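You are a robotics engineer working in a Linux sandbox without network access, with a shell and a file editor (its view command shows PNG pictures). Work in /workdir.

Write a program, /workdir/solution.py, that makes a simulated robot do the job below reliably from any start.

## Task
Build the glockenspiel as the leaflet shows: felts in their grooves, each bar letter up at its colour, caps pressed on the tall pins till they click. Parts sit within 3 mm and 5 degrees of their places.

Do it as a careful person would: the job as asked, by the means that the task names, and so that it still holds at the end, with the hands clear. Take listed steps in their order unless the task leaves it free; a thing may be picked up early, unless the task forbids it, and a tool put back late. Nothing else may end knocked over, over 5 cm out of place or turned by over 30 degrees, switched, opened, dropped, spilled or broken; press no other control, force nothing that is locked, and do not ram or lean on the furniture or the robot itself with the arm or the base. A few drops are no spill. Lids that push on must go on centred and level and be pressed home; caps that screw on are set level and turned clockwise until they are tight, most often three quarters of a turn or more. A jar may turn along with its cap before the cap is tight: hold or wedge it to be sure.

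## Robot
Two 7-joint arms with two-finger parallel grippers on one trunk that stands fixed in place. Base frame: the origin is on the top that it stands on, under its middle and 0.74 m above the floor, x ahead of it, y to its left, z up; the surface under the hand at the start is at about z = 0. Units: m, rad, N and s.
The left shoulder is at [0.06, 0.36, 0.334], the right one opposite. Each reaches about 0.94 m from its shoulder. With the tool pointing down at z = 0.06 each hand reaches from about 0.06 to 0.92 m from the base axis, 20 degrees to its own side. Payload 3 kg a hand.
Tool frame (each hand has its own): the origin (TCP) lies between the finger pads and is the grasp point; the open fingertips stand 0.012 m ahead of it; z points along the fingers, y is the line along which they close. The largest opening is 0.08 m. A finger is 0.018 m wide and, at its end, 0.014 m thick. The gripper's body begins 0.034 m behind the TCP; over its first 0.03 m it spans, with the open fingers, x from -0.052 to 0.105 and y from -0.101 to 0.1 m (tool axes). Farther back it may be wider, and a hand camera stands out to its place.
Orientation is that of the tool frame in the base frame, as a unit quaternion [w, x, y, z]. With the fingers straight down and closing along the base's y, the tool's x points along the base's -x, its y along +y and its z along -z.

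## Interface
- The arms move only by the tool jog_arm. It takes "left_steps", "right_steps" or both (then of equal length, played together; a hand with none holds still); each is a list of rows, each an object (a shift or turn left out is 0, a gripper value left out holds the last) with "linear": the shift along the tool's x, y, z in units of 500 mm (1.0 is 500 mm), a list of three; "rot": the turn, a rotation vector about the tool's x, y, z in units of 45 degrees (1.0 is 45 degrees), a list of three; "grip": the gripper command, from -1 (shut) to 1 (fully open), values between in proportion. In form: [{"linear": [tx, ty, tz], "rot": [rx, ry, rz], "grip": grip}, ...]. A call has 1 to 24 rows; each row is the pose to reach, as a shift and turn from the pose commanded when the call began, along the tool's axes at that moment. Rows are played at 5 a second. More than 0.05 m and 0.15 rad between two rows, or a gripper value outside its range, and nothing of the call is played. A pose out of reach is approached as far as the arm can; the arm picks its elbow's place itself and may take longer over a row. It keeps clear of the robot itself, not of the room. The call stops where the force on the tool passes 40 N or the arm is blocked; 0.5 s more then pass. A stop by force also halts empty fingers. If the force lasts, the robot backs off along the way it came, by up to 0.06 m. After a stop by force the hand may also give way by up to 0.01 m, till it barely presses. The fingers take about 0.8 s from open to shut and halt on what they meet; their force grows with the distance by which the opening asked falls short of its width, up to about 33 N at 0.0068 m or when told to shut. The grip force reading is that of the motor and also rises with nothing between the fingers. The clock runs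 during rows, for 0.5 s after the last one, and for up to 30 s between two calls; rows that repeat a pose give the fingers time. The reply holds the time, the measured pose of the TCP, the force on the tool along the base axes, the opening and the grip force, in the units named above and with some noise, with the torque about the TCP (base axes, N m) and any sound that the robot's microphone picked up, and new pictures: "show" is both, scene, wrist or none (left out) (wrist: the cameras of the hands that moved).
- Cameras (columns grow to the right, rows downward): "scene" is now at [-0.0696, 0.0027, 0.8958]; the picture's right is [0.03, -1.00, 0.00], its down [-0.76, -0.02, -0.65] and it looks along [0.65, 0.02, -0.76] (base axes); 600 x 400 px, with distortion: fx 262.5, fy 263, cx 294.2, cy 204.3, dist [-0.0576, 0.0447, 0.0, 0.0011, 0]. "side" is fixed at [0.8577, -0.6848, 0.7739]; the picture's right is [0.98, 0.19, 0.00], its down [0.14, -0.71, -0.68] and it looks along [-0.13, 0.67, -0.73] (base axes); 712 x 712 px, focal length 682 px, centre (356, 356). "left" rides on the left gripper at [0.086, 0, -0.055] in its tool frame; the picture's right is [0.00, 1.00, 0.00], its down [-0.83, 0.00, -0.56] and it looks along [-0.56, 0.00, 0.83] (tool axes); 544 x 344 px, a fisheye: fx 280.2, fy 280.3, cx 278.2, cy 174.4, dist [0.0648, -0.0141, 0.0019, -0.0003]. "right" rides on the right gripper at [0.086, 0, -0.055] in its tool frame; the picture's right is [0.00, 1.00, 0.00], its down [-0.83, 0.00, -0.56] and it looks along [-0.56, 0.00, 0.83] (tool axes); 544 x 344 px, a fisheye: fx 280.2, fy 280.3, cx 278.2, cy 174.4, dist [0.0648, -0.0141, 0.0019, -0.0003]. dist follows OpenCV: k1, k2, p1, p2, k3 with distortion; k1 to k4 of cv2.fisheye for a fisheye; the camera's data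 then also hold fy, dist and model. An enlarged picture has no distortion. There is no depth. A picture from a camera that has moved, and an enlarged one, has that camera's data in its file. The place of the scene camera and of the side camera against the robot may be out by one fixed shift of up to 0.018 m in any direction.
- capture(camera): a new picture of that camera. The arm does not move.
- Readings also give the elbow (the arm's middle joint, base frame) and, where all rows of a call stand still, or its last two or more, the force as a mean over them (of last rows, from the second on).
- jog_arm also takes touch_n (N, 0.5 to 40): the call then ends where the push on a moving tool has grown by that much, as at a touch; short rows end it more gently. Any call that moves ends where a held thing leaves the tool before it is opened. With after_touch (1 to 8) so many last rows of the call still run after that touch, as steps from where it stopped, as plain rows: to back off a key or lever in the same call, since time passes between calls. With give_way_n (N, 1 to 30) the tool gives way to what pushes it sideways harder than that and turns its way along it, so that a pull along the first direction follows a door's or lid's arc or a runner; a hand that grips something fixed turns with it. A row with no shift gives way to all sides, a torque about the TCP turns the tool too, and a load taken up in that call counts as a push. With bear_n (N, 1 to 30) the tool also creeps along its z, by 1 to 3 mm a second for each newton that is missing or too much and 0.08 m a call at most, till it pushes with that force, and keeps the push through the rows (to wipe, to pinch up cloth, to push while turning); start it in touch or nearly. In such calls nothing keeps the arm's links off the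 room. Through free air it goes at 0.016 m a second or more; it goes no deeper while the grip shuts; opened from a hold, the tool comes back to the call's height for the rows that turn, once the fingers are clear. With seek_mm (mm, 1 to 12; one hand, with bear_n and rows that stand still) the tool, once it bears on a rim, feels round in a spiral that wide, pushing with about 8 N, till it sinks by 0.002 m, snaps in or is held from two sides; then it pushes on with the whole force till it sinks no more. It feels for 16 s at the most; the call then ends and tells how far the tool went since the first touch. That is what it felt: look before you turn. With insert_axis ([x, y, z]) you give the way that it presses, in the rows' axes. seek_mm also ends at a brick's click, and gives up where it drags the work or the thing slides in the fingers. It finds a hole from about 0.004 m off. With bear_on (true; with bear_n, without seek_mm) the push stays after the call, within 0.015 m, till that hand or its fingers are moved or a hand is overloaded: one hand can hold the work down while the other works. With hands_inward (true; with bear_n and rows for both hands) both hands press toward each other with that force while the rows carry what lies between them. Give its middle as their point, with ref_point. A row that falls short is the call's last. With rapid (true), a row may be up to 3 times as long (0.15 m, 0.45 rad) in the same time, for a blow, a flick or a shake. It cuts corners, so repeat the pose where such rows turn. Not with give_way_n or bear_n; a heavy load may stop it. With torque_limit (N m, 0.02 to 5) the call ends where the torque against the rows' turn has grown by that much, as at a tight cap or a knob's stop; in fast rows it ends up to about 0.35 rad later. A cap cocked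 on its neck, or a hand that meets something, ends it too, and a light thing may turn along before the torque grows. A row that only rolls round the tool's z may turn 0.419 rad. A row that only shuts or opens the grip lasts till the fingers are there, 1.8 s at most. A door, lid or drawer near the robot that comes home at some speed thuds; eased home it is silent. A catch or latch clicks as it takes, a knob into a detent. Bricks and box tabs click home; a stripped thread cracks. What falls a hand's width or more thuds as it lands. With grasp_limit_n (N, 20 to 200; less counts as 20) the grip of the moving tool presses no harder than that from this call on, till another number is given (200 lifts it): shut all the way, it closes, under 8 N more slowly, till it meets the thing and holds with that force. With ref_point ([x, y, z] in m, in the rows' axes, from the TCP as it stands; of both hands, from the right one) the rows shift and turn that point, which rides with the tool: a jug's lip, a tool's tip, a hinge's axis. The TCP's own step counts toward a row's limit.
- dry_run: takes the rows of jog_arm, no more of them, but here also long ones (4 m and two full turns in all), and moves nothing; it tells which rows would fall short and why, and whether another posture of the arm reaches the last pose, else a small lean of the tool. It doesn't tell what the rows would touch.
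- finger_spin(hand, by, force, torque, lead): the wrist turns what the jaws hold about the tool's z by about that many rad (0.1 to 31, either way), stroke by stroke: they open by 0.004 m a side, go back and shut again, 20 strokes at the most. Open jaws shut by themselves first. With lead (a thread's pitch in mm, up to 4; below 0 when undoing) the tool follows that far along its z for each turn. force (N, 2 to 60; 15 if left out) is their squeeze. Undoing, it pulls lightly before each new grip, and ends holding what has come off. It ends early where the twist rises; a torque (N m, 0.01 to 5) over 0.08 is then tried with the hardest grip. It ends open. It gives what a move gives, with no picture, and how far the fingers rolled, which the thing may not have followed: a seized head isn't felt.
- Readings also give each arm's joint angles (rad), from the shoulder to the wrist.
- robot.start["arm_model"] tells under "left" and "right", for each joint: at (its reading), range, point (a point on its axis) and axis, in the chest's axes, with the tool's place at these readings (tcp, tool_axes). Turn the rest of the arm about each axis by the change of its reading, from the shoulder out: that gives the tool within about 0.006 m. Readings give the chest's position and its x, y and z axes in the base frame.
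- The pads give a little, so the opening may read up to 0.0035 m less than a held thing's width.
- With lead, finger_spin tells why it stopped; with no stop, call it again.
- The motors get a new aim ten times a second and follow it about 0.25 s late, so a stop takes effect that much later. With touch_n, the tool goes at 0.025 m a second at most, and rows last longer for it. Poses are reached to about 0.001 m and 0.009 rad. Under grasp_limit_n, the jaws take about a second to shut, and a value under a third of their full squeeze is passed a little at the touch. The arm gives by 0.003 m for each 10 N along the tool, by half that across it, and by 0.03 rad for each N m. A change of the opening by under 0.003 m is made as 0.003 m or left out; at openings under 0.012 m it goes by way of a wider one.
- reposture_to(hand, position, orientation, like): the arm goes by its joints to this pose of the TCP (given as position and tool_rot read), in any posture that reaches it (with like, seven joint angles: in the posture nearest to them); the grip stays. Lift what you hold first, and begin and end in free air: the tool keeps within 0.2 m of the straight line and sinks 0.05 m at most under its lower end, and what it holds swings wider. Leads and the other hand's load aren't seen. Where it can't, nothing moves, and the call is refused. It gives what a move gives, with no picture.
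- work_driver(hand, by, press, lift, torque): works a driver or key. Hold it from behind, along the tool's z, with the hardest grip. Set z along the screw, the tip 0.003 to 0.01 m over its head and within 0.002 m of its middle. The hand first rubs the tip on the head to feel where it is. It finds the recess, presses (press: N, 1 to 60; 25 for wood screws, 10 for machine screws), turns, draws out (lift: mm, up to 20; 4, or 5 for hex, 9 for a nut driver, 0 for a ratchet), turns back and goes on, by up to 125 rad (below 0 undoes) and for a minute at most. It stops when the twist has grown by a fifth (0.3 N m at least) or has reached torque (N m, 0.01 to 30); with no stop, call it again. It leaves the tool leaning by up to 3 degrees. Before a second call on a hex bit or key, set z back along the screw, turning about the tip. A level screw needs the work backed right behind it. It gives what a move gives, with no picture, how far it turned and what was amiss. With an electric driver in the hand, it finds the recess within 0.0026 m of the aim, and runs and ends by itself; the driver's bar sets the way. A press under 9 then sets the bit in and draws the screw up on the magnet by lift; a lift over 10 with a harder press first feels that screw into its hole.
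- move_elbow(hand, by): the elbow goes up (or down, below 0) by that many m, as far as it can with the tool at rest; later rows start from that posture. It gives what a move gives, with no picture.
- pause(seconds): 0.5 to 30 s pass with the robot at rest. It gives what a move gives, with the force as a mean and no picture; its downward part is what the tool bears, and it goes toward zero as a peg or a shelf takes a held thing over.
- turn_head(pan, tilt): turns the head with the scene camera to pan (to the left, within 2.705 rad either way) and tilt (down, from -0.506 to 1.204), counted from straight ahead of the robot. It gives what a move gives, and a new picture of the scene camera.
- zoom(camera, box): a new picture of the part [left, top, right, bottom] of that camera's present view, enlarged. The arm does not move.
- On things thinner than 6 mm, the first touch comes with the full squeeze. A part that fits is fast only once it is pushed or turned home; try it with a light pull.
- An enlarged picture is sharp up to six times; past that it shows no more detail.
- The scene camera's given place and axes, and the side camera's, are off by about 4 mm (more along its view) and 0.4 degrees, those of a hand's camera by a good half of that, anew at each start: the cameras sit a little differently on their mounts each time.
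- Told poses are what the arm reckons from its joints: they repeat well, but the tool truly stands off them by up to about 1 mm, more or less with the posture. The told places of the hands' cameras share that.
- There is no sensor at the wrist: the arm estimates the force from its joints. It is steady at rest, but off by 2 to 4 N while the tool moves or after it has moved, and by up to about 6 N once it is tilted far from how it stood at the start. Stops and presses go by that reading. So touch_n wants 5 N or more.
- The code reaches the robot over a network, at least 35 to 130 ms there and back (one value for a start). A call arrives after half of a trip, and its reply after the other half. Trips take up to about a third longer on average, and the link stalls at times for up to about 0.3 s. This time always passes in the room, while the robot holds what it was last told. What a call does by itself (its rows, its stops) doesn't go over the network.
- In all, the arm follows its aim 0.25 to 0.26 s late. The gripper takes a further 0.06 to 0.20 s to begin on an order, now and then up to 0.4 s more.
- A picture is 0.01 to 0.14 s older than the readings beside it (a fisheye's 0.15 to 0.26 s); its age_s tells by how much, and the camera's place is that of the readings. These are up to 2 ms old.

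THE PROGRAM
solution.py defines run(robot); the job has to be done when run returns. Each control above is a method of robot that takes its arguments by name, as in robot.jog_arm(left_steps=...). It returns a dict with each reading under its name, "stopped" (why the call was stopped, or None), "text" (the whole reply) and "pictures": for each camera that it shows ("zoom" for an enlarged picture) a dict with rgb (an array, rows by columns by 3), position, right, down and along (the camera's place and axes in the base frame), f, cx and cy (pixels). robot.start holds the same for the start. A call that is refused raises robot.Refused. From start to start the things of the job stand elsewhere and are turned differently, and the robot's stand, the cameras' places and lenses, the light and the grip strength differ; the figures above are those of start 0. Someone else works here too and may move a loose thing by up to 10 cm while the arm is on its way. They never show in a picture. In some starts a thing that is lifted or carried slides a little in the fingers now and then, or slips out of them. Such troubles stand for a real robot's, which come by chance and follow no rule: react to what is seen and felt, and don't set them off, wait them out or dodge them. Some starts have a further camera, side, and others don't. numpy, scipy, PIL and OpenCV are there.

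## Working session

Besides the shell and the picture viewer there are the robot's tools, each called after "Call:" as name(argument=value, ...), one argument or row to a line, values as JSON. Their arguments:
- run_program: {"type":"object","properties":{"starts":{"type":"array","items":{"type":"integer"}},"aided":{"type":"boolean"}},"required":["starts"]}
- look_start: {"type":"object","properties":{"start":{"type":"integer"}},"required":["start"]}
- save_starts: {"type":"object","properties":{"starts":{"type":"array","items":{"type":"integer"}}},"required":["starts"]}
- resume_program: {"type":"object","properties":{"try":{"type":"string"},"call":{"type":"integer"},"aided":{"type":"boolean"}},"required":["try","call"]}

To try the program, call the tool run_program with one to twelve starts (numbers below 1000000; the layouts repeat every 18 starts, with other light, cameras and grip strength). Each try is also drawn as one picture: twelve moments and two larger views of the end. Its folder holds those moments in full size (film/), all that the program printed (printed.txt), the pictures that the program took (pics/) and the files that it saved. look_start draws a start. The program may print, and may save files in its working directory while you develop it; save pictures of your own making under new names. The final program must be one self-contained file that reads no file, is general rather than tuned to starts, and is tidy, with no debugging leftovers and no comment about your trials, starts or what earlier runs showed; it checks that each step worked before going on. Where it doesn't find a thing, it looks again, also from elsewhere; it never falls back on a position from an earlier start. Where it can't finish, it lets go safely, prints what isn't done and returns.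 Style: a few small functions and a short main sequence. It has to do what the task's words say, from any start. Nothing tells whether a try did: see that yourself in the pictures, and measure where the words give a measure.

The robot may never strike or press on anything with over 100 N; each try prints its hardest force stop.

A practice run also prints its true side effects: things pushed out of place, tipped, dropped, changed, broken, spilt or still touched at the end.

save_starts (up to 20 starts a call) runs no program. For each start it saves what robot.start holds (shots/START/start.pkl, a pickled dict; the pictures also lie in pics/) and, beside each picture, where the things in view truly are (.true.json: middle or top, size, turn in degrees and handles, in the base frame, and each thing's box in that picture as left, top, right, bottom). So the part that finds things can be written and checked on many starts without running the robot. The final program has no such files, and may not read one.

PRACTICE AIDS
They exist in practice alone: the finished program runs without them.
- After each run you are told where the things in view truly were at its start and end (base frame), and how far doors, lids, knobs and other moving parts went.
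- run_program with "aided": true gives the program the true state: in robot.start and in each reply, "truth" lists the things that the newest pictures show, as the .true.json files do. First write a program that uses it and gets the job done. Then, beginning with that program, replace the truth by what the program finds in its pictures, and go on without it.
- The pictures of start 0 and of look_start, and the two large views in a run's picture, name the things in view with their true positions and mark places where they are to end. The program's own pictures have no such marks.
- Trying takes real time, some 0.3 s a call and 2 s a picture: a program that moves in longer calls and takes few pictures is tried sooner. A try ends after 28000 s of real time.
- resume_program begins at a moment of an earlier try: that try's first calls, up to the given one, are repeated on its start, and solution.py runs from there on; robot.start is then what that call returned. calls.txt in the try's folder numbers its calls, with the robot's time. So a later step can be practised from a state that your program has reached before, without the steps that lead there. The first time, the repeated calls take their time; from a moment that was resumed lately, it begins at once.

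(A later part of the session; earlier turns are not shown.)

Call:
run_program(
  starts=[68,65,64,55,60,71],
)

```text
start 68: the program ran to its end; ended at 2011 s after 969 calls; force stops 0; side effects: none; picture: runs/024_start68/film.png
truly, at the start (base frame, m): felt strip middle [0.722, 0.01, 0.019], turned 90.0 degrees; felt strip middle [0.769, 0.01, 0.019], turned 90.0 degrees; low c chime bar middle [0.63, -0.28, 0.024], turned -180.0 degrees; d chime bar middle [0.52, -0.28, 0.024], turned -180.0 degrees; e chime bar middle [0.685, -0.28, 0.024], turned 180.0 degrees; f chime bar middle [0.575, -0.28, 0.024], turned -180.0 degrees; g chime bar middle [0.63, 0.3, 0.024], turned -180.0 degrees; a chime bar middle [0.52, 0.3, 0.024], turned -180.0 degrees; b chime bar middle [0.685, 0.3, 0.024], turned -180.0 degrees; high c chime bar middle [0.575, 0.3, 0.024], turned -180.0 degrees; pin cap middle [0.779, -0.193, 0.019], turned 144.0 degrees; pin cap middle [0.73, -0.276, 0.019], turned -121.0 degrees; pin cap middle [0.784, -0.31, 0.019], turned -179.0 degrees; pin cap middle [0.719, -0.446, 0.007], turned -103.0 degrees; pin cap middle [0.758, 0.21, 0.021], turned -90.0 degrees; pin cap middle [0.808, 0.245, 0.007], turned 14.0 degrees
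truly, at the end (base frame, m): felt strip middle [0.563, 0.041, 0.053], turned 86.0 degrees; felt strip middle [0.621, 0.04, 0.053], turned 92.0 degrees; low c chime bar middle [0.589, -0.084, 0.066], turned 89.0 degrees; d chime bar middle [0.591, -0.048, 0.065], turned 89.0 degrees; e chime bar middle [0.591, -0.012, 0.064], turned 89.0 degrees; f chime bar middle [0.592, 0.024, 0.064], turned 89.0 degrees; g chime bar middle [0.592, 0.06, 0.063], turned 89.0 degrees; a chime bar middle [0.593, 0.096, 0.062], turned 89.0 degrees; b chime bar middle [0.593, 0.132, 0.061], turned 89.0 degrees; high c chime bar middle [0.594, 0.168, 0.061], turned 89.0 degrees; pin cap middle [0.547, -0.012, 0.08], turned 179.0 degrees; pin cap middle [0.549, 0.024, 0.079], turned -120.0 degrees; pin cap middle [0.581, -0.158, 0.007], turned -172.0 degrees; pin cap middle [0.587, -0.28, 0.034], turned 115.0 degrees; pin cap middle [0.554, 0.096, 0.078], turned -64.0 degrees; pin cap middle [0.552, 0.06, 0.079], turned 117.0 degrees
FAILED the cap of D was not found

start 65: the program ran to its end; ended at 1737 s after 877 calls; force stops 0; side effects: none; picture: runs/024_start65/film.png
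truly, at the start (base frame, m): felt strip middle [0.722, 0.06, 0.019], turned 90.0 degrees; felt strip middle [0.769, 0.06, 0.019], turned 90.0 degrees; low c chime bar middle [0.63, -0.23, 0.024], turned 180.0 degrees; d chime bar middle [0.52, -0.23, 0.024], turned 180.0 degrees; e chime bar middle [0.685, -0.23, 0.024], turned 180.0 degrees; f chime bar middle [0.575, -0.23, 0.024], turned 180.0 degrees; g chime bar middle [0.63, 0.35, 0.024], turned 180.0 degrees; a chime bar middle [0.52, 0.35, 0.024], turned 180.0 degrees; b chime bar middle [0.685, 0.35, 0.024], turned 180.0 degrees; high c chime bar middle [0.575, 0.35, 0.024], turned 180.0 degrees; pin cap middle [0.727, -0.162, 0.019], turned 174.0 degrees; pin cap middle [0.729, -0.204, 0.019], turned 97.0 degrees; pin cap middle [0.757, -0.298, 0.019], turned 72.0 degrees; pin cap middle [0.726, -0.398, 0.007], turned -98.0 degrees; pin cap middle [0.822, 0.284, 0.007], turned -53.0 degrees; pin cap middle [0.808, 0.307, 0.009], turned -24.0 degrees
truly, at the end (base frame, m): felt strip middle [0.567, 0.061, 0.045], turned 87.0 degrees; felt strip middle [0.624, 0.062, 0.045], turned 93.0 degrees; low c chime bar middle [0.596, -0.065, 0.055], turned 90.0 degrees; d chime bar middle [0.596, -0.03, 0.055], turned 90.0 degrees; e chime bar middle [0.596, 0.008, 0.055], turned 90.0 degrees; f chime bar middle [0.596, 0.043, 0.055], turned 90.0 degrees; g chime bar middle [0.597, 0.079, 0.055], turned 90.0 degrees; a chime bar middle [0.597, 0.114, 0.055], turned 90.0 degrees; b chime bar middle [0.596, 0.151, 0.055], turned 90.0 degrees; high c chime bar middle [0.597, 0.188, 0.055], turned 90.0 degrees; pin cap middle [0.554, 0.043, 0.071], turned -178.0 degrees; pin cap middle [0.561, -0.012, 0.062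], turned -173.0 degrees; pin cap middle [0.552, 0.007, 0.071], turned -177.0 degrees; pin cap middle [0.539, -0.204, 0.019], turned -156.0 degrees; pin cap middle [0.56, 0.151, 0.071], turned -84.0 degrees; pin cap middle [0.556, 0.079, 0.071], turned -26.0 degrees
FAILED the cap of E could not be fitted

start 64: the program ran to its end; ended at 1652 s after 841 calls; force stops 0; side effects: none; picture: runs/024_start64/film.png
truly, at the start (base frame, m): felt strip middle [0.772, -0.04, 0.019], turned 90.0 degrees; felt strip middle [0.819, -0.04, 0.019], turned 90.0 degrees; low c chime bar middle [0.68, -0.33, 0.024], turned -180.0 degrees; d chime bar middle [0.57, -0.33, 0.024], turned -180.0 degrees; e chime bar middle [0.735, -0.33, 0.024], turned 180.0 degrees; f chime bar middle [0.625, -0.33, 0.024], turned -180.0 degrees; g chime bar middle [0.68, 0.25, 0.024], turned -180.0 degrees; a chime bar middle [0.57, 0.25, 0.024], turned -180.0 degrees; b chime bar middle [0.735, 0.25, 0.024], turned -180.0 degrees; high c chime bar middle [0.625, 0.25, 0.024], turned -180.0 degrees; pin cap middle [0.769, -0.259, 0.019], turned 166.0 degrees; pin cap middle [0.775, -0.316, 0.019], turned 164.0 degrees; pin cap middle [0.841, -0.35, 0.019], turned -99.0 degrees; pin cap middle [0.817, -0.419, 0.019], turned 147.0 degrees; pin cap middle [0.848, 0.178, 0.019], turned -98.0 degrees; pin cap middle [0.808, 0.21, 0.021], turned -90.0 degrees
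truly, at the end (base frame, m): felt strip middle [0.616, -0.041, 0.045], turned 87.0 degrees; felt strip middle [0.673, -0.04, 0.045], turned 93.0 degrees; low c chime bar middle [0.645, -0.167, 0.055], turned 90.0 degrees; d chime bar middle [0.645, -0.131, 0.055], turned 90.0 degrees; e chime bar middle [0.645, -0.094, 0.055], turned 90.0 degrees; f chime bar middle [0.645, -0.059, 0.055], turned 90.0 degrees; g chime bar middle [0.645, -0.023, 0.055], turned 90.0 degrees; a chime bar middle [0.645, 0.014, 0.055], turned 91.0 degrees; b chime bar middle [0.645, 0.05, 0.055], turned 90.0 degrees; high c chime bar middle [0.645, 0.086, 0.055], turned 91.0 degrees; pin cap middle [0.598, -0.13, 0.071], turned 112.0 degrees; pin cap middle [0.6, -0.094, 0.071], turned -178.0 degrees; pin cap middle [0.596, -0.166, 0.071], turned 23.0 degrees; pin cap middle [0.602, -0.058, 0.071], turned -177.0 degrees; pin cap middle [0.606, 0.014, 0.071], turned 80.0 degrees; pin cap middle [0.608, 0.05, 0.071], turned -59.0 degrees

start 55: the program ran to its end; ended at 1706 s after 862 calls; force stops 0; side effects: none; picture: runs/024_start55/film.png
truly, at the start (base frame, m): felt strip middle [0.722, -0.04, 0.019], turned 90.0 degrees; felt strip middle [0.769, -0.04, 0.019], turned 90.0 degrees; low c chime bar middle [0.63, -0.33, 0.024], turned -180.0 degrees; d chime bar middle [0.52, -0.33, 0.024], turned -180.0 degrees; e chime bar middle [0.685, -0.33, 0.024], turned 180.0 degrees; f chime bar middle [0.575, -0.33, 0.024], turned -180.0 degrees; g chime bar middle [0.63, 0.25, 0.024], turned -180.0 degrees; a chime bar middle [0.52, 0.25, 0.024], turned -180.0 degrees; b chime bar middle [0.685, 0.25, 0.024], turned -180.0 degrees; high c chime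 bar middle [0.575, 0.25, 0.024], turned -180.0 degrees; pin cap middle [0.758, -0.24, 0.021], turned -90.0 degrees; pin cap middle [0.721, -0.292, 0.019], turned 106.0 degrees; pin cap middle [0.794, -0.458, 0.007], turned -145.0 degrees; pin cap middle [0.687, -0.457, 0.007], turned 131.0 degrees; pin cap middle [0.758, 0.16, 0.021], turned -90.0 degrees; pin cap middle [0.814, 0.189, 0.007], turned -98.0 degrees
truly, at the end (base frame, m): felt strip middle [0.566, -0.042, 0.045], turned 87.0 degrees; felt strip middle [0.623, -0.041, 0.045], turned 93.0 degrees; low c chime bar middle [0.594, -0.167, 0.055], turned 90.0 degrees; d chime bar middle [0.595, -0.131, 0.055], turned 91.0 degrees; e chime bar middle [0.595, -0.095, 0.055], turned 89.0 degrees; f chime bar middle [0.595, -0.059, 0.055], turned 90.0 degrees; g chime bar middle [0.595, -0.022, 0.055], turned 90.0 degrees; a chime bar middle [0.595, 0.014, 0.055], turned 90.0 degrees; b chime bar middle [0.595, 0.049, 0.055], turned 90.0 degrees; high c chime bar middle [0.595, 0.086, 0.055], turned 90.0 degrees; pin cap middle [0.55, -0.095, 0.071], turned -61.0 degrees; pin cap middle [0.548, -0.131, 0.071], turned -104.0 degrees; pin cap middle [0.547, -0.114, 0.062], turned -71.0 degrees; pin cap middle [0.552, -0.059, 0.071], turned 64.0 degrees; pin cap middle [0.554, -0.023, 0.071], turned -123.0 degrees; pin cap middle [0.558, 0.049, 0.071], turned 61.0 degrees
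FAILED the cap of low C was not found

start 60: the program ran to its end; ended at 1664 s after 856 calls; force stops 0; side effects: none; picture: runs/024_start60/film.png
truly, at the start (base frame, m): felt strip middle [0.722, 0.01, 0.019], turned 90.0 degrees; felt strip middle [0.769, 0.01, 0.019], turned 90.0 degrees; low c chime bar middle [0.63, -0.28, 0.024], turned 180.0 degrees; d chime bar middle [0.52, -0.28, 0.024], turned 180.0 degrees; e chime bar middle [0.685, -0.28, 0.024], turned 180.0 degrees; f chime bar middle [0.575, -0.28, 0.024], turned 180.0 degrees; g chime bar middle [0.63, 0.3, 0.024], turned 180.0 degrees; a chime bar middle [0.52, 0.3, 0.024], turned 180.0 degrees; b chime bar middle [0.685, 0.3, 0.024], turned 180.0 degrees; high c chime bar middle [0.575, 0.3, 0.024], turned 180.0 degrees; pin cap middle [0.743, -0.216, 0.019], turned -173.0 degrees; pin cap middle [0.731, -0.258, 0.019], turned 34.0 degrees; pin cap middle [0.786, -0.342, 0.019], turned -79.0 degrees; pin cap middle [0.816, -0.361, 0.007], turned -111.0 degrees; pin cap middle [0.786, 0.211, 0.019], turned 129.0 degrees; pin cap middle [0.799, 0.245, 0.019], turned 160.0 degrees
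truly, at the end (base frame, m): felt strip middle [0.566, 0.009, 0.045], turned 87.0 degrees; felt strip middle [0.623, 0.009, 0.045], turned 93.0 degrees; low c chime bar middle [0.595, -0.116, 0.055], turned 90.0 degrees; d chime bar middle [0.595, -0.08, 0.055], turned 90.0 degrees; e chime bar middle [0.595, -0.044, 0.055], turned 90.0 degrees; f chime bar middle [0.595, -0.009, 0.055], turned 90.0 degrees; g chime bar middle [0.595, 0.028, 0.055], turned 89.0 degrees; a chime bar middle [0.595, 0.064, 0.055], turned 90.0 degrees; b chime bar middle [0.595, 0.099, 0.055], turned 90.0 degrees; high c chime bar middle [0.594, 0.136, 0.055], turned 90.0 degrees; pin cap middle [0.55, -0.044, 0.071], turned -154.0 degrees; pin cap middle [0.553, -0.008, 0.071], turned -166.0 degrees; pin cap middle [0.548, -0.08, 0.071], turned -127.0 degrees; pin cap middle [0.546, -0.116, 0.071], turned -115.0 degrees; pin cap middle [0.559, 0.1, 0.071], turned 64.0 degrees; pin cap middle [0.555, 0.028, 0.071], turned 57.0 degrees

start 71: the program ran to its end; ended at 1933 s after 958 calls; force stops 0; side effects: none; picture: runs/024_start71/film.png
truly, at the start (base frame, m): felt strip middle [0.722, 0.01, 0.019], turned 90.0 degrees; felt strip middle [0.769, 0.01, 0.019], turned 90.0 degrees; low c chime bar middle [0.63, -0.28, 0.024], turned 180.0 degrees; d chime bar middle [0.52, -0.28, 0.024], turned 180.0 degrees; e chime bar middle [0.685, -0.28, 0.024], turned 180.0 degrees; f chime bar middle [0.575, -0.28, 0.024], turned 180.0 degrees; g chime bar middle [0.63, 0.3, 0.024], turned 180.0 degrees; a chime bar middle [0.52, 0.3, 0.024], turned 180.0 degrees; b chime bar middle [0.685, 0.3, 0.024], turned 180.0 degrees; high c chime bar middle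 [0.575, 0.3, 0.024], turned 180.0 degrees; pin cap middle [0.816, -0.184, 0.007], turned 25.0 degrees; pin cap middle [0.837, -0.287, 0.007], turned 134.0 degrees; pin cap middle [0.745, -0.297, 0.019], turned -134.0 degrees; pin cap middle [0.745, -0.408, 0.007], turned -59.0 degrees; pin cap middle [0.758, 0.21, 0.021], turned -90.0 degrees; pin cap middle [0.779, 0.254, 0.019], turned 152.0 degrees
truly, at the end (base frame, m): felt strip middle [0.566, 0.01, 0.045], turned 87.0 degrees; felt strip middle [0.623, 0.009, 0.045], turned 93.0 degrees; low c chime bar middle [0.594, -0.117, 0.055], turned 90.0 degrees; d chime bar middle [0.595, -0.08, 0.055], turned 90.0 degrees; e chime bar middle [0.595, -0.045, 0.055], turned 90.0 degrees; f chime bar middle [0.595, -0.008, 0.055], turned 90.0 degrees; g chime bar middle [0.594, 0.029, 0.055], turned 90.0 degrees; a chime bar middle [0.595, 0.064, 0.055], turned 90.0 degrees; b chime bar middle [0.595, 0.1, 0.055], turned 89.0 degrees; high c chime bar middle [0.595, 0.136, 0.055], turned 90.0 degrees; pin cap middle [0.552, -0.008, 0.071], turned 115.0 degrees; pin cap middle [0.546, -0.116, 0.071], turned 168.0 degrees; pin cap middle [0.55, -0.044, 0.071], turned -123.0 degrees; pin cap middle [0.548, -0.08, 0.071], turned -122.0 degrees; pin cap middle [0.554, 0.028, 0.071], turned -101.0 degrees; pin cap middle [0.558, 0.1, 0.071], turned 63.0 degrees
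```

```bash
cd /workdir && grep -c unwinding runs/024_*/trace.txt; grep -h -A1 unwinding runs/024_*/trace.txt | cut -c1-220 | head; python3 tr.py 24_68 "cap of E" "cap of D" | grep -v "pinpoint\|^  axis\|^ fit cap \[[0-9]*\] " | cut -c1-210 | head -70
```

```text
runs/024_start55/trace.txt:0
runs/024_start60/trace.txt:0
runs/024_start64/trace.txt:0
runs/024_start65/trace.txt:0
runs/024_start68/trace.txt:0
runs/024_start71/trace.txt:0
the cap of E
 fit cap [148, 149] (584.2 -188.0 20.0 | 0.00 -0.48 -1.17) 0.93
  local [  -9.9 -197.2  -17.8]
  plan (0.48, '(584.2 -188.0 29.0 | 59.94 0.00 0.00)', (0, 0, 0, 0.0, 11))
 fit cap [150, 151] (593.7 -280.3 20.0 | -0.00 0.61 -0.21) 0.90
  local [  -0.3 -289.5  -17.7]
  plan (1.37, '(593.7 -280.3 29.0 | 29.94 0.00 0.00)', (330, 0, 0, 0.0, 73))
DROP 0.6013 (-26.5 -146.7 60.8 | 12.12 -0.11 -0.01)
MISSED dropped on purpose
 fit cap [153, 154] (564.5 -117.3 63.0 | 133.47 -0.42 -179.82) 0.78
  local [ -29.7 -126.5   25.2]
  plan (0.0, '(564.5 -117.3 72.0 | -0.06 0.00 0.00)', (300, 0, 0, 0.0, 0))
 fit cap [155, 156] (594.0 -281.4 19.8 | -0.00 0.55 -0.24) 0.88
  local [   0.  -290.6  -18. ]
  plan (1.32, '(594.0 -281.4 28.8 | 14.94 0.00 0.00)', (315, 0, 0, 0.0, 75))
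  in hand (-0.1 -0.1 -9.4 | 0.00 -1.28 0.00) (0.0 0.0 -9.0 | 0.00 0.00 0.00)
   . 1365 r (550.6 -44.9 86.6 | -0.23 1.03 -0.12) e[-0.08 -0.26 4.43] w 0.013 E [0.28, -0.3, 0.56] J [0.1, 0.6, 0.5, 2.1, -0.4, 0.6, 0.8] F [0.3, 1.5, 1.1] {'touch_n': 6} !! stopped in row 7: TOUCH
  depth [ 0.06122993 -0.27823403 -1.5687109 ]
   . 1371 r (549.9 -45.2 77.2 | -0.46 0.23 0.11) e[-0.53 -0.28 -9.41] w 0.0132 E [0.29, -0.3, 0.56] J [0.1, 0.6, 0.4, 2.1, -0.4, 0.6, 0.9] F [-2.0, 1.5, 1.1] {'bear_n': 30, 'seek_mm': 3} !! went: [-0.0005, -0.0
  depth [ -0.50695061  -0.54074635 -10.97258636]
 fit cap [158, 159] (549.9 -45.5 69.2 | -0.06 0.30 0.13) 0.59
  cap off [-0.3 -0.7 -1. ]

the cap of D
 fit cap [161, 162] (783.6 -307.4 18.0 | -174.98 87.28 -0.63) 0.82
  local [ 189.7 -316.3  -19.8]
  plan (4.95, '(783.6 -307.4 24.6 | 179.94 0.00 0.00)', (354, 0, 0, 0.6, 160))
 fit cap [163, 164] (594.5 -281.1 18.4 | -132.88 89.12 177.88) 0.82
  local [   0.5 -290.2  -19.4]
 fit cap [165, 166] (596.6 -277.4 19.7 | -0.00 0.86 -0.34) 0.90
  local [   2.6 -286.5  -18.1]
  plan (1.05, '(596.6 -277.4 28.7 | 29.94 0.00 0.00)', (330, 0, 0, 0.0, 54))
DROP 0.4426 (-18.2 -199.3 62.9 | 16.85 0.10 0.13)
MISSED dropped on purpose
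 fit cap [168, 169] (546.2 44.5 63.3 | 135.10 42.57 -3.26) 0.39
  local [-48.1  35.3  25.5]
 fit cap [170, 171] (596.6 -8.6 67.8 | 135.58 50.68 -172.46) 0.40
  local [  2.3 -17.7  30.1]
 fit cap [172, 173] (718.7 -446.9 6.3 | 150.59 88.92 -15.59) 0.74
  local [ 124.9 -455.9  -31.5]
   . 1499 r (697.3 -441.3 24.6 | 166.30 30.15 0.35) e[-6.44 -0.23 -4.96] w 0 E [0.3, -0.53, 0.48] J [-0.8, 0.9, 0.6, 1.9, -1.9, 0.3, -1.6] F [-2.9, 0.8, 0.1] {'touch_n': 9} !! stopped in row 12: TOUCH
 fit cap [174, 175] (683.4 -445.7 6.6 | 152.05 89.66 -17.05) 0.85
  local [  89.6 -454.8  -31.2]
  plan (8.23, '(675.6 -444.2 12.6 | 169.10 0.00 0.00)', (0, 0, 8, 0.0, 282))
   . 1518 r (676.1 -444.6 16.6 | 169.09 0.11 -0.01) e[-0.62 0.23 4.07] w 0.021 E [0.29, -0.56, 0.45] J [-0.9, 1.0, 0.8, 1.8, -1.0, 0.8, -2.5] F [-0.3, -0.2, 0.2] {'touch_n': 7} !! stopped in row 6: TOUCH
   . 1526 r (598.3 -274.4 48.5 | 59.90 -0.06 0.10) e[-0.21 -0.53 23.25] w 0.0118 E [0.29, -0.45, 0.55] J [-0.6, 0.7, 0.7, 2.2, -0.8, 0.6, -0.4] F [-0.5, 0.6, 1.4] {'touch_n': 6} !! stopped in row 3: TOUCH
 fit cap [176, 177] (592.4 -289.6 18.5 | -0.28 89.56 -179.20) 0.30
  local [  -1.6 -298.7  -19.3]
 fit cap [179, 180] (590.4 -287.3 20.2 | -89.00 89.33 3.30) 0.30
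  local [  -3.5 -296.5  -17.5]
 fit cap [183, 184] (593.6 -288.7 18.8 | -1.21 89.34 1.21) 0.28
  local [  -0.3 -297.8  -19. ]
 fit cap [185, 186] (593.8 -270.6 19.7 | -176.19 89.58 3.81) 0.40
  local [-2.000e-01 -2.798e+02 -1.810e+01]
 fit cap [189, 190] (591.6 -289.2 20.4 | 132.44 89.44 -176.64) 0.30
  local [  -2.3 -298.4  -17.4]
 fit cap [193, 194] (593.7 -288.6 19.1 | -0.57 89.51 0.57) 0.29
  local [  -0.3 -297.7  -18.7]
 fit cap [195, 196] (661.8 -67.0 63.7 | -0.62 40.21 10.82) 0.41
  local [ 67.6 -76.1  26. ]
 fit cap [197, 198] (549.7 6.8 56.2 | 0.26 88.23 -178.41) 0.41
  local [-44.5  -2.4  18.5]
 fit cap [200, 201] (558.3 175.4 46.2 | 89.43 42.25 -167.01) 0.55
  local [-37.4 164.2   8. ]
 fit cap [202, 203] (541.7 212.7 20.0 | 0.07 88.97 -0.07) 0.52
  local [-54.  201.4 -18.2]
 fit cap [204, 205] (556.8 196.8 19.4 | -85.42 89.13 -7.67) 0.18
  local [-38.9 185.6 -18.8]
 fit cap [206, 207] (548.6 9.4 59.0 | -136.31 36.85 -166.15) 0.47
  local [-47.   -1.8  20.8]
```

View /workdir/runs/024_start68/film.png

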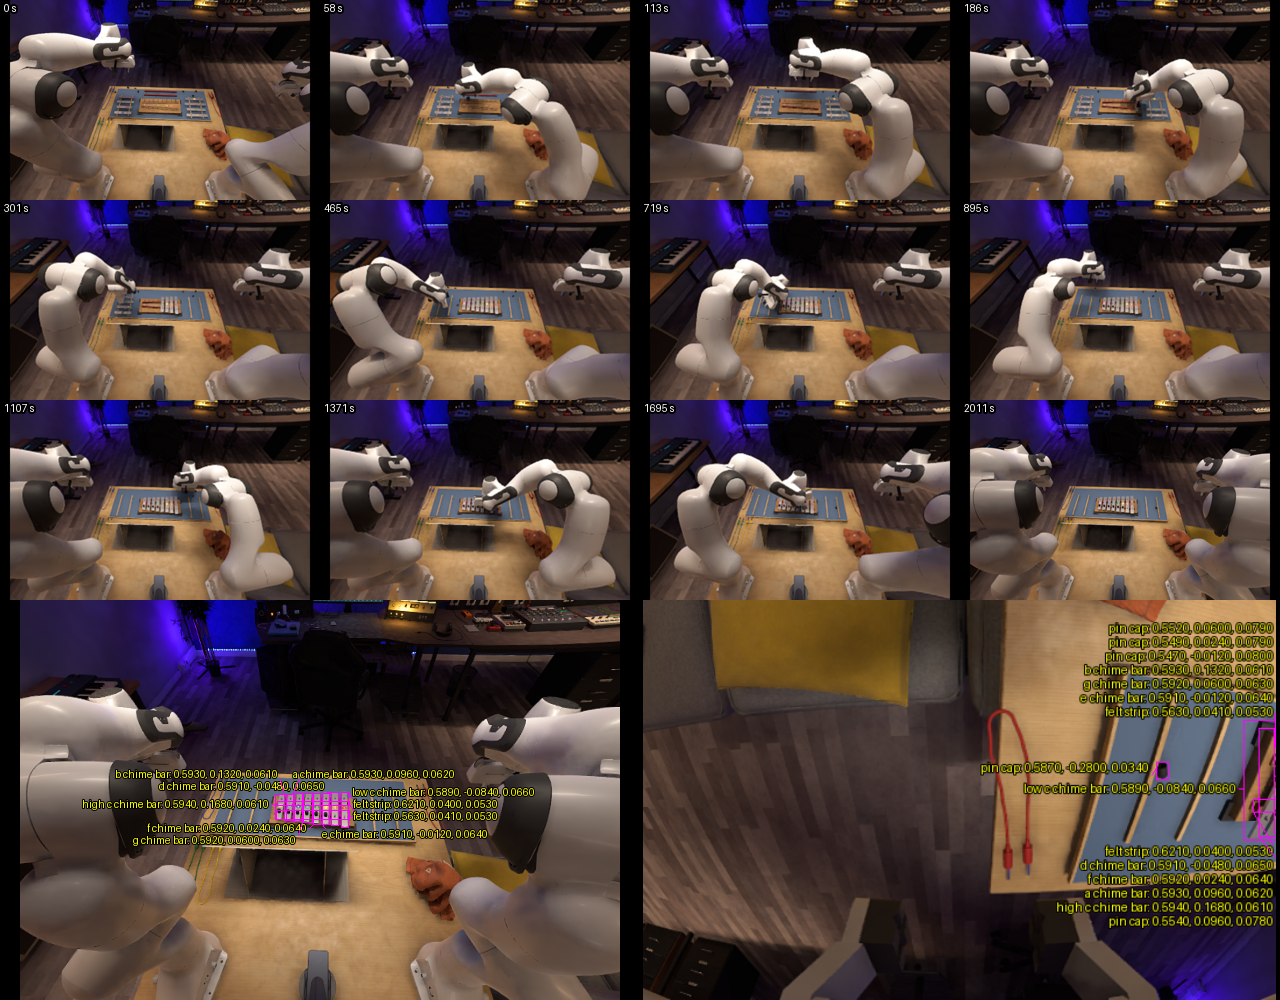

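```bash
cd /workdir && python3 tr.py 24_65 "cap of E" | grep -v "pinpoint\|^  axis\|^ fit cap \[[0-9]*\] " | sed 's/ E \[[^]]*\] J \[[^]]*\]//' | cut -c1-190 | head -60
```

```text
the cap of E
 fit cap [167, 168] (753.3 -296.4 18.8 | -132.92 87.91 177.92) 0.73
  local [ 160.8 -355.1  -19.4]
  plan (0.59, '(753.3 -296.4 25.0 | 49.17 0.00 0.00)', (0, 0, 0, 0.2, 8))
 fit cap [169, 170] (592.1 -231.5 18.8 | 75.48 88.38 14.52) 0.86
  local [  -0.5 -290.5  -19.5]
 fit cap [171, 172] (594.4 -226.4 20.2 | 0.00 -0.28 -0.31) 0.93
  local [   1.8 -285.5  -18.1]
  plan (0.97, '(594.4 -226.4 29.2 | 29.88 0.00 0.00)', (330, 0, 0, 0.0, 49))
DROP 0.6514 (-28.4 -135.0 62.0 | 10.90 -0.14 0.22)
MISSED dropped on purpose
 fit cap [174, 175] (563.4 -68.7 65.7 | -175.69 0.04 0.83) 0.91
  local [ -29.6 -127.8   27.4]
  plan (0.0, '(563.4 -68.7 74.7 | -0.12 0.00 0.00)', (300, 0, 0, 0.0, 0))
 fit cap [176, 177] (592.6 -231.7 19.8 | 0.00 -0.21 -0.12) 0.90
  local [  -0.  -290.7  -18.4]
  plan (1.15, '(592.6 -231.7 28.8 | 29.88 0.00 0.00)', (330, 0, 0, 0.0, 60))
  in hand (0.1 0.3 -8.9 | -0.00 -0.35 -0.00) (0.0 0.0 -9.0 | 0.00 0.00 0.00)
   . 1521 r (548.9 4.8 87.3 | 0.11 0.46 -0.11) e[-0.13 0.05 5.18] w 0.0129 F [0.1, 1.5, 2.2] {'touch_n': 6} !! stopped in row 7: TOUCH
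  depth [-0.11854121  0.03598788 -0.81607285]
   . 1526 r (550.6 6.8 81.3 | -0.44 -1.15 -2.17) e[1.75 2.01 -5.98] w 0.0129 F [-0.3, 0.3, 6.0] {'bear_n': 30, 'seek_mm': 3} !! went: [0.0017, 0.0019, -0.006] / stopped in row 10: SANK
  depth [ 1.82780345  1.7191447  -6.81581155]
 fit cap [179, 180] (550.3 6.4 71.0 | -0.13 0.92 -0.84) 0.81
  cap off [1.2 1.3 0.3]
   . 1542 r (550.9 7.0 91.3 | 0.00 0.00 -0.11) e[0.65 0.58 24.73] w 0 F [0.3, 2.3, 3.0] {'touch_n': 37} !! heard: snap / stopped in row 16: TOUCH
 fit frame [181] (593.4 58.5 38.2 | -0.44 0.00 0.00) 0.31
  frame shift [0.24 -0.49 0.00 | 0.00 0.00 -0.33]
 fit cap [182, 183] (551.0 6.5 69.3 | -0.13 1.16 -0.74) 0.76
  cap off [ 2.   1.6 -1.4]
   . 1558 r (551.1 7.4 91.5 | -0.11 -0.11 0.11) e[0.09 0.94 26.66] w 0 F [0.8, 0.7, 4.0] {'touch_n': 37} !! stopped in row 15: TOUCH
 fit cap [184, 185] (550.9 6.6 69.6 | -0.45 0.53 -0.72) 0.71
  cap off [ 1.8  1.7 -1.1]
   . 1571 r (551.1 7.3 91.2 | 0.23 -0.00 0.23) e[0.21 0.73 26.13] w 0 F [1.3, 0.9, 3.1] {'touch_n': 37} !! stopped in row 15: TOUCH
 fit cap [186, 187] (550.7 6.6 69.6 | -0.45 0.69 -0.60) 0.74
  cap off [ 1.7  1.7 -1.1]
   . 1584 r (550.7 7.4 91.2 | 0.23 -0.23 -0.00) e[-0.02 0.76 26.09] w 0 F [1.8, 2.4, 0.8] {'touch_n': 37} !! stopped in row 15: TOUCH
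 fit cap [188, 189] (551.1 6.6 69.4 | -0.45 1.13 -0.81) 0.78
  cap off [ 2.1  1.7 -1.3]
   . 1597 r (551.2 7.4 91.1 | 0.11 -0.23 0.34) e[0.11 0.85 26.18] w 0 F [0.6, 2.9, 4.1] {'touch_n': 37} !! stopped in row 16: TOUCH
 fit cap [190, 191] (551.0 6.4 69.8 | -0.45 0.91 -0.70) 0.79
  cap off [ 1.9  1.6 -0.9]
   . 1610 r (551.0 7.1 91.4 | 0.11 -0.11 0.11) e[0.03 0.71 26.05] w 0 F [1.3, 3.2, 2.4] {'touch_n': 37} !! stopped in row 15: TOUCH
 fit cap [192, 193] (550.9 6.7 70.0 | -0.45 0.85 -0.71) 0.78
  cap off [ 1.9  1.8 -0.7]
   . 1623 r (551.3 7.3 91.3 | -0.11 -0.11 0.23) e[0.41 0.60 25.78] w 0 F [1.8, 1.3, 2.2] {'touch_n': 37} !! stopped in row 15: TOUCH
 fit cap [194, 195] (550.9 6.7 69.7 | -0.45 0.67 -0.80) 0.71
  cap off [ 1.9  1.8 -1. ]
   . 1636 r (551.5 7.7 91.6 | -0.11 -0.23 0.11) e[0.56 1.01 26.42] w 0 F [2.8, 0.9, 5.6] {'touch_n': 37} !! stopped in row 16: TOUCH
 fit frame [196] (594.0 57.9 38.2 | -0.42 0.00 0.00) 0.24
  frame shift [0.59 -0.59 0.00 | 0.00 0.00 0.03]
 fit cap [197, 198] (551.2 6.6 69.7 | -0.45 1.01 -0.82) 0.80
  cap off [ 2.1  1.8 -1. ]
   . 1653 r (552.1 8.1 91.4 | 0.23 -0.23 -0.23) e[0.87 1.45 26.24] w 0 F [2.2, 2.0, 3.1] {'touch_n': 37} !! stopped in row 16: TOUCH
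 fit cap [199, 200] (551.1 6.7 69.6 | -0.45 0.78 -0.69) 0.72
  cap off [ 2.   1.8 -1.1]
   . 1666 r (552.0 7.6 91.5 | -0.00 -0.23 0.23) e[0.98 0.95 26.40] w 0 F [1.9, 2.3, 2.9] {'touch_n': 37} !! stopped in row 16: TOUCH
 fit cap [201, 202] (550.9 6.7 69.9 | -0.45 0.76 -0.59) 0.79
  cap off [ 1.8  1.9 -0.8]
   . 1679 r (551.0 7.7 91.6 | 0.11 0.00 0.00) e[0.17 1.00 26.11] w 0 F [1.5, 1.5, 3.7] {'touch_n': 37} !! stopped in row 16: TOUCH
 fit cap [203, 204] (551.2 6.8 69.6 | -0.45 1.11 -0.87) 0.79
```

```bash
cd /workdir && python3 tr.py 24_55 "cap of D" "cap of low C" | grep -v "pinpoint\|^  axis\|^ fit cap \[[0-9]*\] " | sed 's/ E \[[^]]*\] J \[[^]]*\]//' | cut -c1-150 | head -50
```

```text
the cap of D
 fit cap [157, 158] (718.4 -292.0 18.9 | -93.71 89.73 -176.29) 0.76
  local [ 125.4 -250.4  -19.3]
  plan (3.35, '(718.4 -292.0 25.0 | -0.32 0.00 0.00)', (-83, 0, 0, 0.1, 55))
 fit cap [159, 160] (593.0 -330.9 18.9 | 78.16 89.08 11.84) 0.87
  local [ 2.00e-01 -2.90e+02 -1.93e+01]
 fit cap [161, 162] (594.5 -327.1 20.3 | -0.00 0.86 -0.07) 0.89
  local [   1.7 -286.2  -17.9]
  plan (0.62, '(594.5 -327.1 29.3 | -30.32 0.00 0.00)', (270, 0, 0, 0.0, 28))
DROP 0.7305 (-32.9 -142.1 62.1 | -7.94 -0.21 0.25)
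MISSED dropped on purpose
 fit cap [164, 165] (558.4 -172.6 65.6 | -174.44 -0.06 1.18) 0.90
  local [ -35.2 -131.9   27.4]
  plan (0.08, '(558.4 -172.6 74.6 | -15.32 0.00 0.00)', (285, 0, 0, 0.0, 0))
 fit cap [166, 167] (592.3 -330.6 20.1 | 0.00 1.11 0.26) 0.87
  local [  -0.5 -289.7  -18.1]
  plan (0.73, '(592.3 -330.6 29.1 | -30.32 0.00 0.00)', (270, 0, 0, 0.0, 35))
  in hand (-1.5 -0.0 -8.9 | 0.00 0.32 -0.00) (0.0 0.0 -9.0 | 0.00 0.00 0.00)
   . 1397 r (549.3 -130.1 83.7 | -0.23 -0.23 -0.11) e[-0.03 0.51 1.57] w 0.0131 F [0.9, 1.7, 0.5] {'touch_n': 6} !! stopped in row 9: TOUCH
  depth [-0.04888066  0.48916398 -4.43179815]
   . 1409 r (550.1 -131.8 80.9 | 0.57 0.10 1.95) e[0.80 -1.69 -2.81] w 0.0131 F [-2.2, -0.4, 3.3] {'bear_n': 30, 'seek_mm': 3} !! went: [0.0005, -0.00
  depth [ 0.70462474 -0.90756815 -7.21931064]
 fit cap [169, 170] (548.4 -131.1 71.1 | -0.32 0.86 -0.24) 0.70
  cap off [ 0.5 -0.5  0.4]
   . 1423 r (549.4 -129.9 91.1 | -0.11 0.23 -0.00) e[0.91 1.20 24.48] w 0 F [-1.3, -0.2, 1.5] {'touch_n': 37} !! heard: snap / stopped in row 17: TOUC
 fit frame [171] (594.0 -41.0 38.2 | -0.63 0.00 0.00) 0.26
  frame shift [-0.45 -0.12 0.00 | 0.00 0.00 -0.31]
 fit cap [172, 173] (549.0 -131.3 69.8 | -0.32 0.85 0.04) 0.64
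  cap off [ 1.1 -0.6 -0.9]

the cap of low C
 fit cap [181, 182] (537.4 -117.3 64.4 | -88.99 33.04 172.50) 0.34
  local [-56.6 -76.7  26.2]
 fit cap [185, 186] (672.1 -190.1 19.0 | 90.53 89.81 -0.53) 0.42
  local [  78.5 -148.7  -19.2]
 fit cap [187, 188] (655.6 -213.6 19.4 | -179.91 89.23 -1.17) 0.46
  local [  62.1 -172.3  -18.8]
 fit cap [191, 192] (517.3 -191.1 19.4 | -88.14 89.66 178.14) 0.36
  local [ -76.3 -150.6  -18.8]
 fit cap [193, 194] (647.5 -213.6 19.7 | 4.06 89.87 -175.50) 0.47
  local [  54.1 -172.4  -18.5]
 fit cap [195, 196] (656.0 -213.2 19.4 | -21.11 89.53 -21.53) 0.45
  local [  62.6 -172.   -18.8]
 fit cap [198, 199] (647.0 131.4 18.6 | 173.53 88.73 -3.32) 0.45
  local [ 53.9 172.1 -19.3]
 fit cap [200, 201] (664.9 132.5 20.0 | 149.94 88.85 152.18) 0.46
  local [ 71.8 173.3 -17.8]
 fit cap [203, 204] (672.2 -191.4 18.6 | -86.12 86.97 0.01) 0.41
  local [  78.6 -150.1  -19.6]
 fit cap [205, 206] (657.2 -213.4 19.5 | -0.46 89.45 0.46) 0.46
```

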